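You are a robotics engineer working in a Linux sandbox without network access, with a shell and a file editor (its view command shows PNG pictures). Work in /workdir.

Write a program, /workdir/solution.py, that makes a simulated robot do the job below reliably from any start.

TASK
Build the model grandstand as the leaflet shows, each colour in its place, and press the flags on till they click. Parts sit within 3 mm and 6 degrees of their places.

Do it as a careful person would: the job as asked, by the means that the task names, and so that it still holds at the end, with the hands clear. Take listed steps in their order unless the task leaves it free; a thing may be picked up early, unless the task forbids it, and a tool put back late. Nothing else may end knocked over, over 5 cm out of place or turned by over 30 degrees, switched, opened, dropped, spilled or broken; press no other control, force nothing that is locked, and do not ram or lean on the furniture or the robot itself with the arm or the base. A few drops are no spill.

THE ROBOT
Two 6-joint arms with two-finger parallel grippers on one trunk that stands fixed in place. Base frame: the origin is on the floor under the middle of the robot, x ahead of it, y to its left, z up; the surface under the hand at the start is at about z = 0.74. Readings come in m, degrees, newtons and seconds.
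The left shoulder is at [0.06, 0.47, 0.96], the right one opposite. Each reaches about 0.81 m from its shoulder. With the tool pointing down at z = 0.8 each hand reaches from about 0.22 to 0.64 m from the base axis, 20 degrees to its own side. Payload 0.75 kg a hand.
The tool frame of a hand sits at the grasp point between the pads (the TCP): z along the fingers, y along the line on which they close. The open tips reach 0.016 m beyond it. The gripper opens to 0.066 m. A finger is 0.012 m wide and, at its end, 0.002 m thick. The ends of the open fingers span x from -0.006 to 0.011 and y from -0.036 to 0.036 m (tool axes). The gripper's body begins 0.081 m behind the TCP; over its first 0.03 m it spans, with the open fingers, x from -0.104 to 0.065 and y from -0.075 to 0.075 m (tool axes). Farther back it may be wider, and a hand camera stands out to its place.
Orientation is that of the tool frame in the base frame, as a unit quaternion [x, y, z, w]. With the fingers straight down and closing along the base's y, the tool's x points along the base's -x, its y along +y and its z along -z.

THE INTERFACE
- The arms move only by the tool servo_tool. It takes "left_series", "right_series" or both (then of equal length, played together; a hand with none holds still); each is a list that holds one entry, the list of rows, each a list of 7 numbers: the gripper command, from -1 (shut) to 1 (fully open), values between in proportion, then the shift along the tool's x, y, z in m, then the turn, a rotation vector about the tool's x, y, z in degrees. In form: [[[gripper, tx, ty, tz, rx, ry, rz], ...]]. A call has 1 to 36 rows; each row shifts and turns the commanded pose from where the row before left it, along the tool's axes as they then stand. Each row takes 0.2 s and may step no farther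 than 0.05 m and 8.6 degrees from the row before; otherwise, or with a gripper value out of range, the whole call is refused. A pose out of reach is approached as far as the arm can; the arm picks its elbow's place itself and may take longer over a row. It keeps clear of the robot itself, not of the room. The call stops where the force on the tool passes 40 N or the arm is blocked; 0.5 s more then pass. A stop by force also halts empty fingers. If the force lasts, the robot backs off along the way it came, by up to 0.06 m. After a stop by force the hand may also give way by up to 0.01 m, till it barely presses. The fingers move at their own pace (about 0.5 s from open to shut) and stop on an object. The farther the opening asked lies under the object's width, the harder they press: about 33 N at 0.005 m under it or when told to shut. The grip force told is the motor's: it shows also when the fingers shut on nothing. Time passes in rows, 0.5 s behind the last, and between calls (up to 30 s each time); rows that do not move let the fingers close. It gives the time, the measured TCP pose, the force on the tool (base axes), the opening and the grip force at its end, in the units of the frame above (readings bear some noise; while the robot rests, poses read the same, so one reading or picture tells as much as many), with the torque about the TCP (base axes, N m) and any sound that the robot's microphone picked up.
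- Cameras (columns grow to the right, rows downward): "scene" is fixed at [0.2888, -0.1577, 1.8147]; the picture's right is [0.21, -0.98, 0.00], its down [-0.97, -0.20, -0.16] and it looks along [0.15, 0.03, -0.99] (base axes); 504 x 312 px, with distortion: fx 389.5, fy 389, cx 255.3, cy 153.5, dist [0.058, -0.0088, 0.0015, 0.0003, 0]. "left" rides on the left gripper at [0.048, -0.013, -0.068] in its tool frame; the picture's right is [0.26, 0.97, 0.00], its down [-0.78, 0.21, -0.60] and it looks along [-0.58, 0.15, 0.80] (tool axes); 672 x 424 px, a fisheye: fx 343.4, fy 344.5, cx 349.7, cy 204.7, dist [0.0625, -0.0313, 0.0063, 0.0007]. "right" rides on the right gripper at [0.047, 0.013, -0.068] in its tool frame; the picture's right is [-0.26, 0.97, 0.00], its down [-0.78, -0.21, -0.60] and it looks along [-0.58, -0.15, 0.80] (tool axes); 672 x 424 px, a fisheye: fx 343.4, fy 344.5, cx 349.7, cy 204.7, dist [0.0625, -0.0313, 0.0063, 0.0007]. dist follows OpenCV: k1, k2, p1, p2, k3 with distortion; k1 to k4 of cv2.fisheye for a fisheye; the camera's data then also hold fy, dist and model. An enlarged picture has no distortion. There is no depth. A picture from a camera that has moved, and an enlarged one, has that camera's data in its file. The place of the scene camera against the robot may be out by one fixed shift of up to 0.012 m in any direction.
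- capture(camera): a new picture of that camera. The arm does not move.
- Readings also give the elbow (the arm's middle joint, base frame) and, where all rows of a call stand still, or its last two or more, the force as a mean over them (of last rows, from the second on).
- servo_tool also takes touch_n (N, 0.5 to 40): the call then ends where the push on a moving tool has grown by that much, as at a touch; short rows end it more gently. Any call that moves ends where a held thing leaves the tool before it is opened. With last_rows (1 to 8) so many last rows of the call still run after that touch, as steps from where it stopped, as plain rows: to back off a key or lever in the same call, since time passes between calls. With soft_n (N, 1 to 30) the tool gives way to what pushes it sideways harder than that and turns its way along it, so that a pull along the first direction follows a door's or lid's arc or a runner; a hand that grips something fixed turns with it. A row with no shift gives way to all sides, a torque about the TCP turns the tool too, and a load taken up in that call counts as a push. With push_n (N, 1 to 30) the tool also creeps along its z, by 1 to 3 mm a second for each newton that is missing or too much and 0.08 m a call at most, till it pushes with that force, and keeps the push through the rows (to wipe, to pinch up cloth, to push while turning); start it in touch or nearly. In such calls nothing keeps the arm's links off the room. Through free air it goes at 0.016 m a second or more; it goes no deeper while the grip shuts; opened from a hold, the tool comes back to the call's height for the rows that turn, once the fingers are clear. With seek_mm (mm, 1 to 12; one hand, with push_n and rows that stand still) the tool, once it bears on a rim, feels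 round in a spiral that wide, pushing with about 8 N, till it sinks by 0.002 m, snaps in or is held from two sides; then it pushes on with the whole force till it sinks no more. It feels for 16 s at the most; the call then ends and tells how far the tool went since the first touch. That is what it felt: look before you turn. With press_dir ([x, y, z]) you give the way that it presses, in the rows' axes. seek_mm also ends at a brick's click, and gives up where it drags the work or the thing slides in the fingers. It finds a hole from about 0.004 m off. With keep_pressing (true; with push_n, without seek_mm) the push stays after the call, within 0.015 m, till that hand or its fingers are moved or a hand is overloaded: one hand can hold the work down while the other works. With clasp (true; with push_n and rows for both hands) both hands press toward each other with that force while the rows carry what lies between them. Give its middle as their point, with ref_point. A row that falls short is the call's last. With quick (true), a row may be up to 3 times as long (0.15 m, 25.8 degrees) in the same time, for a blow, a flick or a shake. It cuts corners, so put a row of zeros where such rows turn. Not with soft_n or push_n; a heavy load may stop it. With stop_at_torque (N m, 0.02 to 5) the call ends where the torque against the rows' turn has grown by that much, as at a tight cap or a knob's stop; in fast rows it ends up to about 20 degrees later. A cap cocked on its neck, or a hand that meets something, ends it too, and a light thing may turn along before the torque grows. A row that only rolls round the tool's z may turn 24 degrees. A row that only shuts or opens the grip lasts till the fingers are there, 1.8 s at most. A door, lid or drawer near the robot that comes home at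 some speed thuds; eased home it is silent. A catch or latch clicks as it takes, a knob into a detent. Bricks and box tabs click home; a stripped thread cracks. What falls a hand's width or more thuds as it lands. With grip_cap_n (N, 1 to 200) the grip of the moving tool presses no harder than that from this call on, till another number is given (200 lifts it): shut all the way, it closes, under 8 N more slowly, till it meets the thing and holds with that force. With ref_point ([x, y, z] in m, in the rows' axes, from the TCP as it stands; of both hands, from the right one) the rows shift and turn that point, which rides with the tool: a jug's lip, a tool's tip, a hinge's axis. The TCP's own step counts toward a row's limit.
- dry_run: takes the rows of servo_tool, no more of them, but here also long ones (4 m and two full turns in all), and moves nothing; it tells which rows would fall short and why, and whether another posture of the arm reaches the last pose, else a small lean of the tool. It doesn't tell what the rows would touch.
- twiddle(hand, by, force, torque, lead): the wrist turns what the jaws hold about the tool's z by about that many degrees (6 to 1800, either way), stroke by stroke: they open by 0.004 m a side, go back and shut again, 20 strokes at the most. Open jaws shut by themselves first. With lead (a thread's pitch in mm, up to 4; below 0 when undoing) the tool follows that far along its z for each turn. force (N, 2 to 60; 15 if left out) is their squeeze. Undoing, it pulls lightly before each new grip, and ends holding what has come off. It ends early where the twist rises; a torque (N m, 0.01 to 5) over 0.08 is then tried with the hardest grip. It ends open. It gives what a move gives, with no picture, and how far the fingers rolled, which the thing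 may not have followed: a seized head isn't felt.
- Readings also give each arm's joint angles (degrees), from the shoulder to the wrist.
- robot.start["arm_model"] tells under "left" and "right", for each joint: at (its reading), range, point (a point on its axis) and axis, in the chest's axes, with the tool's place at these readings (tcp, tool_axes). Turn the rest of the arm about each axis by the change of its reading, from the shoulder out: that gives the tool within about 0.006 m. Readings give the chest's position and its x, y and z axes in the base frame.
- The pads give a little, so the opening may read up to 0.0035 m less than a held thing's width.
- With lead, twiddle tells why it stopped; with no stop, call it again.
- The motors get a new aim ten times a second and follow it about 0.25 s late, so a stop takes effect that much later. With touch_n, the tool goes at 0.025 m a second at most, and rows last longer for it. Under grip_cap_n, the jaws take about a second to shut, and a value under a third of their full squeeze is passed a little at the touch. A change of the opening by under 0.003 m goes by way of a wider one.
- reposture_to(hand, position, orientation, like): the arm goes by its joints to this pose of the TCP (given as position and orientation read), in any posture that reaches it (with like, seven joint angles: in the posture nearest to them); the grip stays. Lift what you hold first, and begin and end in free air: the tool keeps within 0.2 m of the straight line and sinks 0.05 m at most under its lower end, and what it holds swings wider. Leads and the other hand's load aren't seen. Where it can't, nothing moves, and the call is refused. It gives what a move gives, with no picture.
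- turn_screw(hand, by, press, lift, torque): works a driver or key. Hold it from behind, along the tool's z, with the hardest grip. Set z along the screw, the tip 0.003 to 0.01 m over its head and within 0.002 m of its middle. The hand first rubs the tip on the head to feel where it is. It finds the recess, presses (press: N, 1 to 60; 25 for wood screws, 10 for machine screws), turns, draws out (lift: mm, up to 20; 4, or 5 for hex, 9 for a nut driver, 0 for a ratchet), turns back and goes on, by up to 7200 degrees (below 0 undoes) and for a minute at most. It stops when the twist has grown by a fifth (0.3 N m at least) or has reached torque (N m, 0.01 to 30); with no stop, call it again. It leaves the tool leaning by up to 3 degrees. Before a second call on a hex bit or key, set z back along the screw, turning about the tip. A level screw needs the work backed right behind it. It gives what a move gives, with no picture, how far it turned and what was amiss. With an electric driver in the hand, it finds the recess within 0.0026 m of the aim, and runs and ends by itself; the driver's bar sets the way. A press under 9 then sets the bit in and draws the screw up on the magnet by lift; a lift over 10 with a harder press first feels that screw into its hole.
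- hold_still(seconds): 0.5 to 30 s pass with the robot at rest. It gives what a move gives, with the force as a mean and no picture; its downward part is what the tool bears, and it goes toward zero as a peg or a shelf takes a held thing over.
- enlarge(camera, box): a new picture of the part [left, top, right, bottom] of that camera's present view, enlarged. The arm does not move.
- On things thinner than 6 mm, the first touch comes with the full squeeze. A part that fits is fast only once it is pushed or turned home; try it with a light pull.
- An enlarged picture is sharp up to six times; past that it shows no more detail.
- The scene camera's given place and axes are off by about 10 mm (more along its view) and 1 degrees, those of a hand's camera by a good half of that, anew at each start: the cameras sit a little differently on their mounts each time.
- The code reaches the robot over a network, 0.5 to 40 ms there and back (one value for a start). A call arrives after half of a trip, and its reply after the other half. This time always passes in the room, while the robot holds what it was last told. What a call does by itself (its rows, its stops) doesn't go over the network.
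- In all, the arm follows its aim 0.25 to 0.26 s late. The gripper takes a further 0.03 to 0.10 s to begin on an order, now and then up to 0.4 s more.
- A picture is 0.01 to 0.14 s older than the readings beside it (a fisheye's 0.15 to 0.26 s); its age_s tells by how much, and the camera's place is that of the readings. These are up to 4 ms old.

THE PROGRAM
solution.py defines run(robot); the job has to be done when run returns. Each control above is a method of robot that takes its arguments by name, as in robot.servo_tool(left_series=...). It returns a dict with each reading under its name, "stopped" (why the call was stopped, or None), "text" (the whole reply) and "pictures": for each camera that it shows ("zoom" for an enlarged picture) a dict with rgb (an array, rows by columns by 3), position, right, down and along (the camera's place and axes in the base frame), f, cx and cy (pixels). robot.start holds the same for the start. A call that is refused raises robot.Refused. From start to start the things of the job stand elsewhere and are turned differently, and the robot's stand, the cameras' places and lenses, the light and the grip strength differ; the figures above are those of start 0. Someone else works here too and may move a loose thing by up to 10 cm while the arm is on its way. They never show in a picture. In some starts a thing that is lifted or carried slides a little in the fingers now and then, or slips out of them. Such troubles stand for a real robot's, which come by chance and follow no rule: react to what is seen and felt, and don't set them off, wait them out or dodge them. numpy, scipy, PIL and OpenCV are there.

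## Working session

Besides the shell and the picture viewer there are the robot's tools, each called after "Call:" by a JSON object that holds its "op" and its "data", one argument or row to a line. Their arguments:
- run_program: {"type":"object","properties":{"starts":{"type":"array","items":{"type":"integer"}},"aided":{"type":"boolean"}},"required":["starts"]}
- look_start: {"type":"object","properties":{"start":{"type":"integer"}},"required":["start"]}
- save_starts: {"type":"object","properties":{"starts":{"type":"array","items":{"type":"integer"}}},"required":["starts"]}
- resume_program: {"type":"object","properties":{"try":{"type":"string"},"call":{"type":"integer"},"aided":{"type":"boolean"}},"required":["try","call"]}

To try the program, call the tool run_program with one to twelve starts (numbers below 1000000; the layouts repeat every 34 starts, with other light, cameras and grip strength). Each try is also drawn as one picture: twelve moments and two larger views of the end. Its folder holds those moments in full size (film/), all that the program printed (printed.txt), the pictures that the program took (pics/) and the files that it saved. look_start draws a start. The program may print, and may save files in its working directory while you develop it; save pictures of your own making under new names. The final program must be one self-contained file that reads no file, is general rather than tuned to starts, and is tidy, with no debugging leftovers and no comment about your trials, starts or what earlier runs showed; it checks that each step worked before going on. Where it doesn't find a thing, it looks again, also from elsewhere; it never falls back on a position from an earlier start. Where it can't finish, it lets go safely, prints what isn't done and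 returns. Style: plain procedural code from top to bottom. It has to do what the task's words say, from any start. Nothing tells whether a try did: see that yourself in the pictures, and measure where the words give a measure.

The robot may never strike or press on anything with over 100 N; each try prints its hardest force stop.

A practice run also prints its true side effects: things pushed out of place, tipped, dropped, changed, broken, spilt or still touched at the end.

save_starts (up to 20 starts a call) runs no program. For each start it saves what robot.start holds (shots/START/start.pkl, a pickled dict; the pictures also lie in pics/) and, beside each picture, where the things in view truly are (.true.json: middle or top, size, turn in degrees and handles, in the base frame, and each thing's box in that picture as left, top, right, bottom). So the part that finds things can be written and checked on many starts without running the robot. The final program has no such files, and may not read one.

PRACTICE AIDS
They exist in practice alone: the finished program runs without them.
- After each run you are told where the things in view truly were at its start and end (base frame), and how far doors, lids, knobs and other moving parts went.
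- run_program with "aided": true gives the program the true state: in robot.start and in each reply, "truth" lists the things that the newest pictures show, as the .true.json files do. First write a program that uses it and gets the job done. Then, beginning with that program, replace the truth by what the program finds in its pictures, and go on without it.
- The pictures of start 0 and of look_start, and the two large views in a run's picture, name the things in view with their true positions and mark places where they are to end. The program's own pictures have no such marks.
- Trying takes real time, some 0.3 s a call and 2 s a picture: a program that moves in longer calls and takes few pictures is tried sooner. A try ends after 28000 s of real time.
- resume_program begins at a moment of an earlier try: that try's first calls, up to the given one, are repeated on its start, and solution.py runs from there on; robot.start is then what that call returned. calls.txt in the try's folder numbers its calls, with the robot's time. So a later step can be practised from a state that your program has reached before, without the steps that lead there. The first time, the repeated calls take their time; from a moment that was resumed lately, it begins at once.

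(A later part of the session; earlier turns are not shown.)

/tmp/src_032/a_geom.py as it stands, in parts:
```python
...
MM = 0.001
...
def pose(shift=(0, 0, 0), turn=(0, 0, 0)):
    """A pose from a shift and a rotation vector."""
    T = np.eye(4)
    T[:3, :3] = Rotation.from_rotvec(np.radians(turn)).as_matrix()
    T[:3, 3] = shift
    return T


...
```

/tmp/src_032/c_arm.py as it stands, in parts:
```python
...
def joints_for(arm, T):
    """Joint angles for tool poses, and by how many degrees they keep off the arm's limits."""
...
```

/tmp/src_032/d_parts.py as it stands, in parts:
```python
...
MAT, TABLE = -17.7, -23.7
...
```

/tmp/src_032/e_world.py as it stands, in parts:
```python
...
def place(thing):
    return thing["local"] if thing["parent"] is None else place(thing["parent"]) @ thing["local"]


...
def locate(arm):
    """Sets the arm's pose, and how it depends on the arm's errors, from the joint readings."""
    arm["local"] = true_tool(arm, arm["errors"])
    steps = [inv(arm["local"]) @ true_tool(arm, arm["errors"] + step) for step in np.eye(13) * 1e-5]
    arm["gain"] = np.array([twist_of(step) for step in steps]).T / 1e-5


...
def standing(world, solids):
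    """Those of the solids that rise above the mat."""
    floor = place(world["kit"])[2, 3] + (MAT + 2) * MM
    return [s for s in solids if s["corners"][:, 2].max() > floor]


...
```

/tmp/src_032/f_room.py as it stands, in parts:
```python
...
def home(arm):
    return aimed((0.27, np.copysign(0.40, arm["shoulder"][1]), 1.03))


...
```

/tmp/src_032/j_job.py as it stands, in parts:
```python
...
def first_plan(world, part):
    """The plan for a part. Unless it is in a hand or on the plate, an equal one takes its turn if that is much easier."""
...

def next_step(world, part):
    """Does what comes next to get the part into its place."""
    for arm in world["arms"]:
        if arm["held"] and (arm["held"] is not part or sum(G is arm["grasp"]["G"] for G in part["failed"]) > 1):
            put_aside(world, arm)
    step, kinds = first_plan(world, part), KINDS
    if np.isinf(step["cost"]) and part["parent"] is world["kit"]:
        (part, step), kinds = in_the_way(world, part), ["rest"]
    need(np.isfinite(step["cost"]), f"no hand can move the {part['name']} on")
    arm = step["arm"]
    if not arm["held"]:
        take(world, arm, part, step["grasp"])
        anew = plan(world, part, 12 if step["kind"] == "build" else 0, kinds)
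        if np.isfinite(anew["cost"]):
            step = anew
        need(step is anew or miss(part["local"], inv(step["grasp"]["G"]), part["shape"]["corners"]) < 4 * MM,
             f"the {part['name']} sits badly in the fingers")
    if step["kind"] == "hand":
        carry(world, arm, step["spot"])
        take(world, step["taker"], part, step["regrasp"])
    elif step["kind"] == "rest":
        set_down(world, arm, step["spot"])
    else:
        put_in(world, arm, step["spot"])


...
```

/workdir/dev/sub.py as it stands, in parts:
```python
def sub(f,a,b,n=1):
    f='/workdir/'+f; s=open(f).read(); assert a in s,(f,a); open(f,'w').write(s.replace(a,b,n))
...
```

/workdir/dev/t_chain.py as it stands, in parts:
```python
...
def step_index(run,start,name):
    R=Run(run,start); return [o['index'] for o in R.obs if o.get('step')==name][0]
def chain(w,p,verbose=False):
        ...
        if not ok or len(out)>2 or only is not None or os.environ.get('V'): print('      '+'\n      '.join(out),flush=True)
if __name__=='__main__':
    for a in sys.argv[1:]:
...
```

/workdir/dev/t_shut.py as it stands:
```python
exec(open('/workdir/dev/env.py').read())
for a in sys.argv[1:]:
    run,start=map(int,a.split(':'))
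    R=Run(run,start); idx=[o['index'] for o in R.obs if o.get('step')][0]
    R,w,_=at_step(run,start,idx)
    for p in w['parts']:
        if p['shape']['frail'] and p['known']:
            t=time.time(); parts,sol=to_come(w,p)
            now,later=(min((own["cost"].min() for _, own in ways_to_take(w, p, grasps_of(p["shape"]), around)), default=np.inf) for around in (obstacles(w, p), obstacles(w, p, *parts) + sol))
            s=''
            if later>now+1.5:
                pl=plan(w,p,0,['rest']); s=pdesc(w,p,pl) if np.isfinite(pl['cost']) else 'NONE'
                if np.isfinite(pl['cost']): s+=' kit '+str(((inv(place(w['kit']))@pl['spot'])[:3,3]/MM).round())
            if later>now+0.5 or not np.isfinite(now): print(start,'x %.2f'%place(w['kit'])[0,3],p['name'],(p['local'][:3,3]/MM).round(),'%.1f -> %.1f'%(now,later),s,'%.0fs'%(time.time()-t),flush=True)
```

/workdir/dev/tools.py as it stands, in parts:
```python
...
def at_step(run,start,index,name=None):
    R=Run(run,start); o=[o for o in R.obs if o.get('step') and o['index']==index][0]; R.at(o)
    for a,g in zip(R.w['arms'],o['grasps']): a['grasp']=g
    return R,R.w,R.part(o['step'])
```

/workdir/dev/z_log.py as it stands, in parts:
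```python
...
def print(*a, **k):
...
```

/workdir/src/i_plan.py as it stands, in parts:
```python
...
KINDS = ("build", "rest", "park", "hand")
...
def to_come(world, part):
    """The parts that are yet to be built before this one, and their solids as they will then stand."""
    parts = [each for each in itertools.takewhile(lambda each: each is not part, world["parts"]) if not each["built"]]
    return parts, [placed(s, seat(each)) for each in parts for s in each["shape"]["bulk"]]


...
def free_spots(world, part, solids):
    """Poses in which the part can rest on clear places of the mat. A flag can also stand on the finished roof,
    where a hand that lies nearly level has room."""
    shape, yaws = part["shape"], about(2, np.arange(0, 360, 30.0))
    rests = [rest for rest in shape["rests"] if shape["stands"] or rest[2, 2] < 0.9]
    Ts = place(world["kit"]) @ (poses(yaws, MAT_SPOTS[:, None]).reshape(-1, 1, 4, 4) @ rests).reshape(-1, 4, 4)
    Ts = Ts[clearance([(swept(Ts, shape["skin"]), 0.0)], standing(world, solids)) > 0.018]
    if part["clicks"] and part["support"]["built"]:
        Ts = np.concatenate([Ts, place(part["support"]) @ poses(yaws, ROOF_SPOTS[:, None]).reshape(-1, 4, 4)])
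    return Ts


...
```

```bash
cd /workdir; python - <<'E'
exec(open('/workdir/dev/sub.py').read())
sub('src/i_plan.py','''    """Poses in which the part can rest on clear places of the mat. A flag can also stand on the finished roof,
    where a hand that lies nearly level has room."""''','''    """Poses in which the part can rest on clear places of the mat, with more room if it has to wait for its turn.
    A flag can also stand on the finished roof, where a hand that lies nearly level has room."""''')
sub('src/i_plan.py','''standing(world, solids)) > 0.018]''','''standing(world, solids)) > (0.035 if to_come(world, part)[0] else 0.018)]''')
sub('src/j_job.py','''def next_step(world, part):
    """Does what comes next to get the part into its place."""''','''def next_step(world, part, kinds=KINDS):
    """Does what comes next to get the part into its place."""''')
sub('src/j_job.py','''    step, kinds = first_plan(world, part), KINDS
''','''    step = first_plan(world, part, kinds)
''')
E
cat > dev/t_way.py <<'E'
exec(open('/workdir/dev/t_chain.py').read().replace("__name__=='__main__'","False"))
for a in sys.argv[1:]:
    run,start,name=a.split(':'); run,start=int(run),int(start)
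    R,w,p=at_step(run,start,step_index(run,start,name))
    print(start,name,*chain(w,p),flush=True)
E
(python dev/t_shut.py 32:21 32:22 30:74 29:46 29:47 > /tmp/a.txt 2>&1 &  python dev/t_way.py "31:113:yellow figure" "32:29:yellow figure" "32:23:green figure" "29:47:orange figure" "29:48:orange figure" > /tmp/b.txt 2>&1; wait); cat /tmp/a.txt /tmp/b.txt
```

```text
21 x 0.47 green figure [108. -15. -19.] 1.9 -> inf R 6.2 pad [0, 0, 17] tilt 30 az 38 rest r [313, -241, 746, 0, 0, -60] kit [-158. -221.  -18.] 4s
22 x 0.47 orange figure [118. -98. -18.] 1.1 -> 9.7 R 5.0 pad [0, 0, 14] tilt 29 az 5 rest r [311, -248, 746, 0, 0, -60] kit [-159. -221.  -18.] 3s
22 x 0.47 left flag [  36. -537.  -23.] inf -> 4.7  0s
74 x 0.53 left flag [ -25. -165.  -17.] 1.8 -> inf R 7.7 pad [-2, 0, 9] tilt 30 az -92 rest r [409, -112, 746, 0, 0, 0] kit [-120.    8.  -18.] 3s
46 x 0.47 right flag [ -97. -115.  -18.] 0.9 -> inf R 4.9 pad [0, 0, 8] tilt 0 az 176 rest r [316, -245, 746, 0, 0, -120] kit [-152. -169.  -18.] 2s
47 x 0.52 orange figure [ 142. -324.  -15.] inf -> inf  0s
47 x 0.52 left flag [  -6. -172.  -17.] 1.7 -> 5.8 R 10.2 pad [0, 0, 8] tilt 30 az -83 rest r [364, -245, 746, 0, 0, -150] kit [-155. -172.  -18.] 2s
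113 yellow figure True ['[aside front left post]', 'R 11.8 pad [0, 0, 98] tilt 60 az -89 rest l [308, 204, 751, 90, 0, 0] (56s)', 'R 28.4 pad [1, -3, 16] tilt 1 az -86 rest r [301, -116, 754, -30, 110, -110] (6s)', 'R 7.9 pad [0, -3, 18] tilt 44 az 120 park r [497, -89, 823, 0, 0, 0] (5s)', 'R 2.0 pad [-2, 0, 17] tilt 45 az 0 > tilt 45 az 0 (1s)']
29 yellow figure True ['[aside front left post]', 'R 11.6 pad [0, 0, 98] tilt 45 az -89 rest l [310, 203, 751, 90, 1, 0] (62s)', 'R 21.9 pad [0, 3, 17] tilt 1 az 26 rest r [309, -114, 754, 88, 24, 24] (9s)', 'R 8.4 pad [0, 3, 18] tilt 45 az 120 rest r [318, -287, 746, 0, 0, 31] (6s)', 'R 1.8 pad [0, 0, 14] tilt 0 az -172 > tilt 0 az -172 (1s)']
23 green figure True ['R 10.9 pad [0, -3, 18] tilt 30 az -130 rest l [316, 82, 746, 0, 0, 0] (7s)', 'L 2.1 pad [0, 0, 17] tilt 30 az 0 > tilt 30 az 0 (1s)']
47 orange figure True ['[aside front left post]', 'R 11.9 pad [0, 0, 104] tilt 45 az 90 rest l [355, 201, 751, 0, 127, -127] (33s)', '[aside front right post]', 'R 12.4 pad [0, 0, 104] tilt 44 az -89 rest r [390, -343, 751, 30, -110, -110] (23s)', 'R 12.0 pad [0, -5, 17] tilt 15 az -37 rest r [368, -194, 754, -88, -24, 24] (2s)', 'R 4.6 pad [0, -3, 18] tilt 30 az -59 > tilt 60 az 90 (0s)']
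48 orange figure False ['STUCK']
```

```bash
cd /workdir; cat src/g_move.py; cat > dev/t_all.py <<'E'
exec(open('/workdir/dev/t_chain.py').read().replace("__name__=='__main__'","False"))
def whole(w,first=0):
    for p in w['parts'][first:]:
        if p['built']: continue
        ok,out=chain(w,p); print(p['name'],'OK' if ok else 'FAIL',' | '.join(out),flush=True)
        for a in w['arms']: a['held']=None; a['joints']=joints_for(a,home(a))[0]; locate(a)
        p.update(parent=p['support'],local=p['goal'],built=True,known=True)
if __name__=='__main__':
    run,start,pull=map(int,sys.argv[1].split(':'))
    R=Run(run,start); idx=[o['index'] for o in R.obs if o.get('step')][0]
    R,w,_=at_step(run,start,idx); print(place(w['kit'])[:3,3]/MM,[(p['name'],(p['local'][:2,3]/MM).round().tolist()) for p in w['parts'] if not p['shape']['panel'] and p['shape']['stands']])
    w['plate']['local']=pose((-pull*MM,0,0))@w['plate']['local']
    w['parts'][17]['local']=pose((-0.16,-0.22,MAT*MM))
    whole(w)
E
(python dev/t_all.py 32:24:42 > /tmp/a.txt 2>&1 &  python dev/t_all.py 32:24:30 > /tmp/b.txt 2>&1; wait); cut -c1-330 /tmp/a.txt /tmp/b.txt
```

```text
# ---------------------------------------------------------------- moving

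JITTER = np.array([0.07, 0.15, 0.2, 0.12, 0.15, 0.12])
CLOSE_ENOUGH = np.array([0.03, 0.05, 0.05, 0.08, 0.08, 0.1])


def line(A, B, step):
    """Poses from A (left out) to B, at most a step apart."""
    shift, turn = B[:3, 3] - A[:3, 3], turn_of(inv(A) @ B)
    count = int(max(norm(shift), norm(turn) * 0.0057) / step) + 1
    return np.array([pose(shift * k / count) @ A @ pose(turn=turn * k / count) for k in range(1, count + 1)])


def send(world, arm, commands, still):
    """Plays the commanded poses, in steps rounded as the robot rounds them, and then some rows of rest."""
    rows = []
    for target in commands:
        for T in line(arm["command"], target, 0.047):
            step = inv(arm["command"]) @ T
            shift, turn = step[:3, 3].round(4), turn_of(step).round(2)
            rows.append([arm["grip"], *shift.tolist(), *turn.tolist()])
            arm["command"] = arm["command"] @ pose(shift, turn)
    rows += [[arm["grip"], 0, 0, 0, 0, 0, 0]] * still
    for first in range(0, len(rows), 36):
        reply = world["robot"].servo_tool(**{arm["name"] + "_series": [rows[first:first + 36]]})
        for each in world["arms"]:
            note(world, each, reply)
        if reply["stopped"]:
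            arm["command"] = arm["reading"]
        if arm["held"] and arm["held"]["clicks"] and re.search("snap|click", reply["text"].partition("heard")[2]):
            arm["held"]["clicked"] = True
        need(not reply["stopped"], f"the {arm['name']} arm was stopped: {reply['stopped']}")
        need(all(each["width"] > 1 * MM for each in world["arms"] if each["held"]), "a part has slipped from the fingers")
    return reply


def drive(world, arm, Ts, free=True):
    """Moves the tool through poses, with commands that make up for the arm's weight and friction.
    A move through free air also corrects each joint's trim and friction, by a Kalman filter of its own."""
    path, start, way, commands = readings_for(arm, Ts), arm["joints"], np.zeros(6), []
    at = start
    arm["lag doubt"] += np.diag([0.003, 0.0007]) ** 2 * min(np.abs(path[-1] - at).max(), 40) ** 2
    for q in path:
        moves = np.abs(q - at) > CLOSE_ENOUGH
        way, at = np.where(moves, np.sign(q - at), way), np.where(moves, q, at)
        commands.append(forward(arm, q + droop(arm, q) + arm["lag"][:, 0] + arm["lag"][:, 1] * way)[0])
    reply = send(world, arm, commands, 2)
    if free:
        went = np.where(way, way, np.sign(arm["joints"] - start) * (np.abs(arm["joints"] - start) > 0.2))
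        h = np.c_[np.abs(went), went]
        Ph = np.einsum("jab,jb->ja", arm["lag doubt"], h)
        gain = Ph / (np.sum(Ph * h, 1) + JITTER ** 2)[:, None]
        short = path[-1] - arm["joints"] - arm["lag"][:, 1] * (went - way)
        arm["lag"] = arm["lag"] + gain * np.clip(short, -0.6, 0.6)[:, None]
        arm["lag doubt"] = arm["lag doubt"] - gain[:, :, None] * Ph[:, None]
    return reply


def miss(A, B, points):
    """How far, at most, the points lie apart under two poses."""
    return np.linalg.norm(moved(A, points) - moved(B, points), axis=1).max()


def settle(world, arm, T, across, along):
    """Corrects the tool's pose till its pads lie where the pose T puts them, within so many mm across and along
    the fingers. A small miss across them is made up by the wrist alone, which moves more finely than the arm."""
    wrist = pose((0, 0, -arm["stem"]))
    for leniency in np.linspace(1, 2, 8):
        now = place(arm["hand"])
        off = moved(inv(now) @ T, PAD) - PAD
        if abs(off[2]) > leniency * along * MM or norm(off[:2]) > 5 * MM:
            drive(world, arm, T[None], not arm["held"])
        elif norm(off[:2]) > leniency * across * MM:
            turn = np.degrees(np.cross(UP, off)) / (arm["stem"] + PAD[2])
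            drive(world, arm, (now @ wrist @ pose(turn=turn) @ inv(wrist))[None], not arm["held"])
        else:
            break


def slide(world, arm, T, step=0.008, free=True):
    """Moves the tool along a straight line."""
    return drive(world, arm, line(place(arm["hand"]), T, step), free)


def set_fingers(world, arm, width):
    grip = float(np.clip(2 * width / OPEN - 1, -1, 1))
    if abs(grip - arm["grip"]) > 0.01:
        arm["grip"] = grip
        send(world, arm, [], 1)


def travel(world, arm, T):
    """Takes the tool to a pose along a free way; the other arm makes room if need be."""
    way, other = route(world, arm, T, 100), other_arm(world, arm)
    if way is None and miss(place(other["hand"]), home(other), PAD[None]) > 0.03:
        aside = route(world, other, home(other), 300)
        need(aside is not None, "the arms are in each other's way")
        drive(world, other, aside)
    if way is None:
        way = route(world, arm, T, 400)
    need(way is not None, f"the {arm['name']} arm has no free way")
    drive(world, arm, way)


def go_home(world, arm):
    if miss(place(arm["hand"]), home(arm), PAD[None]) > 0.03:
        travel(world, arm, home(arm))
[563.67 -30.69 763.66] [('red row', [-107.0, 305.0]), ('white row', [-159.0, 281.0]), ('blue row', [-50.0, 281.0]), ('yellow figure', [-62.0, -537.0]), ('green figure', [-154.0, -263.0]), ('orange figure', [-212.0, -11.0]), ('roof', [49.0, 347.0]), ('left flag', [-120.0, -60.0]), ('right flag', [-140.0, -373.0])]
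left frame OK R 10.4 pad [26, 0, 40] tilt 29 az 0 park l [522, -30, 752, 0, 0, -1] (3s) | L 2.7 pad [-8, 0, 37] tilt 59 az 0 > tilt 59 az 0 (1s)
middle frame OK R 3.7 pad [-8, 0, 40] tilt 14 az 0 > tilt 14 az 0 (0s)
right frame OK R 3.4 pad [18, 0, 57] tilt 14 az 0 > tilt 14 az 0 (0s)
red row OK L 4.8 pad [0, 14, 10] tilt 29 az -91 > tilt 29 az -90 (1s)
white row OK L 6.4 pad [0, 14, 10] tilt 44 az -91 > tilt 44 az -90 (1s)
blue row OK L 10.5 pad [0, 0, 10] tilt 4 az -5 rest r [405, 78, 746, 0, 0, -1] (5s) | R 5.6 pad [0, -14, 10] tilt 30 az 89 > tilt 30 az 89 (1s)
yellow figure OK R 4.8 pad [0, 0, 17] tilt 13 az -78 rest r [402, -135, 746, 0, 0, 89] (3s) | R 2.0 pad [0, 0, 17] tilt 15 az 89 > tilt 14 az 0 (2s)
green figure OK R 6.9 pad [-2, 0, 14] tilt 30 az 128 rest r [404, -194, 746, 0, 0, -31] (4s) | R 2.5 pad [-2, 0, 17] tilt 44 az -30 > tilt 44 az 0 (1s)
orange figure OK R 3.2 pad [0, 0, 17] tilt 30 az -58 > tilt 29 az 0 (2s)
wall OK R 2.5 pad [0, -32, 96] tilt 45 az 89 > tilt 45 az 89 (1s)
yellow board OK R 6.0 pad [0, -31, 29] tilt 15 az 89 > tilt 15 az 89 (2s)
green board OK R 2.7 pad [0, -15, 29] tilt 0 az 169 > tilt 0 az 169 (1s)
back left post OK R 5.4 pad [0, 0, 108] tilt 45 az 89 park l [470, 84, 752, 0, 0, -1] (4s) | L 1.7 pad [0, 0, 98] tilt 44 az 0 > tilt 44 az -90 (1s)
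front left post OK R 2.8 pad [0, 0, 104] tilt 44 az 0 > tilt 45 az 89 (0s)
back right post OK R 1.4 pad [0, 0, 98] tilt 29 az 0 > tilt 30 az 89 (1s)
front right post OK R 0.6 pad [0, 0, 85] tilt 14 az 0 > tilt 14 az 0 (0s)
roof OK L 2.5 pad [0, 0, 18] tilt 44 az -87 > tilt 44 az -90 (0s)
left flag OK R 6.9 pad [0, 0, 9] tilt 14 az -90 rest l [395, -25, 746, 0, 0, 59] (3s) | L 2.8 pad [0, 0, 10] tilt 29 az -30 > tilt 29 az -90 (0s)
right flag OK R 2.9 pad [-2, 0, 9] tilt 29 az 74 > tilt 29 az 0 (0s)
[563.67 -30.69 763.66] [('red row', [-107.0, 305.0]), ('white row', [-159.0, 281.0]), ('blue row', [-50.0, 281.0]), ('yellow figure', [-62.0, -537.0]), ('green figure', [-154.0, -263.0]), ('orange figure', [-212.0, -11.0]), ('roof', [49.0, 347.0]), ('left flag', [-120.0, -60.0]), ('right flag', [-140.0, -373.0])]
left frame OK R 11.6 pad [26, 0, 40] tilt 29 az 0 park l [534, -30, 752, 0, 0, -1] (3s) | L 4.6 pad [-26, 0, 25] tilt 44 az 0 > tilt 44 az 0 (1s)
middle frame OK R 4.3 pad [21, 0, 50] tilt 29 az 0 > tilt 29 az 0 (0s)
right frame OK R 3.6 pad [18, 0, 57] tilt 14 az 0 > tilt 14 az 0 (0s)
red row OK L 5.3 pad [0, 14, 10] tilt 29 az -91 > tilt 29 az -90 (1s)
white row OK L 7.0 pad [0, 14, 10] tilt 44 az -91 > tilt 44 az -90 (1s)
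blue row OK L 11.1 pad [0, 0, 10] tilt 4 az -5 rest r [405, 78, 746, 0, 0, -1] (5s) | R 6.1 pad [0, -29, 10] tilt 30 az 89 > tilt 30 az 89 (1s)
yellow figure OK R 4.9 pad [0, 0, 17] tilt 13 az -78 rest r [402, -135, 746, 0, 0, 89] (3s) | R 2.1 pad [0, 0, 17] tilt 15 az 89 > tilt 14 az 0 (1s)
green figure OK R 7.1 pad [-2, 0, 14] tilt 30 az 128 rest l [407, 24, 746, 0, 0, -1] (4s) | L 2.4 pad [-2, 0, 17] tilt 44 az 0 > tilt 44 az 0 (2s)
orange figure OK R 3.5 pad [0, 0, 17] tilt 30 az -58 > tilt 29 az 0 (2s)
wall OK R 3.0 pad [0, -32, 96] tilt 45 az 89 > tilt 45 az 89 (1s)
yellow board OK R 6.3 pad [0, -38, 29] tilt 15 az 89 > tilt 15 az 89 (2s)
green board OK R 2.8 pad [0, -15, 29] tilt 0 az 169 > tilt 0 az 169 (1s)
back left post OK R 6.1 pad [0, 0, 104] tilt 45 az 89 park l [482, 84, 752, 0, 0, -1] (4s) | L 1.9 pad [0, 0, 108] tilt 44 az 0 > tilt 44 az 0 (1s)
front left post OK R 3.2 pad [0, 0, 104] tilt 44 az 0 > tilt 45 az 89 (0s)
back right post OK R 1.6 pad [0, 0, 98] tilt 29 az 0 > tilt 30 az 89 (1s)
front right post OK R 0.7 pad [0, 0, 85] tilt 14 az 0 > tilt 14 az 0 (0s)
roof OK L 3.1 pad [0, 16, 18] tilt 44 az -87 > tilt 44 az -90 (0s)
left flag OK R 6.7 pad [0, 0, 8] tilt 0 az 169 rest l [394, -30, 746, 0, 0, 89] (2s) | L 3.3 pad [0, 0, 10] tilt 29 az 0 > tilt 29 az -90 (0s)
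right flag OK R 2.9 pad [-2, 0, 9] tilt 29 az 74 > tilt 29 az 0 (0s)
```

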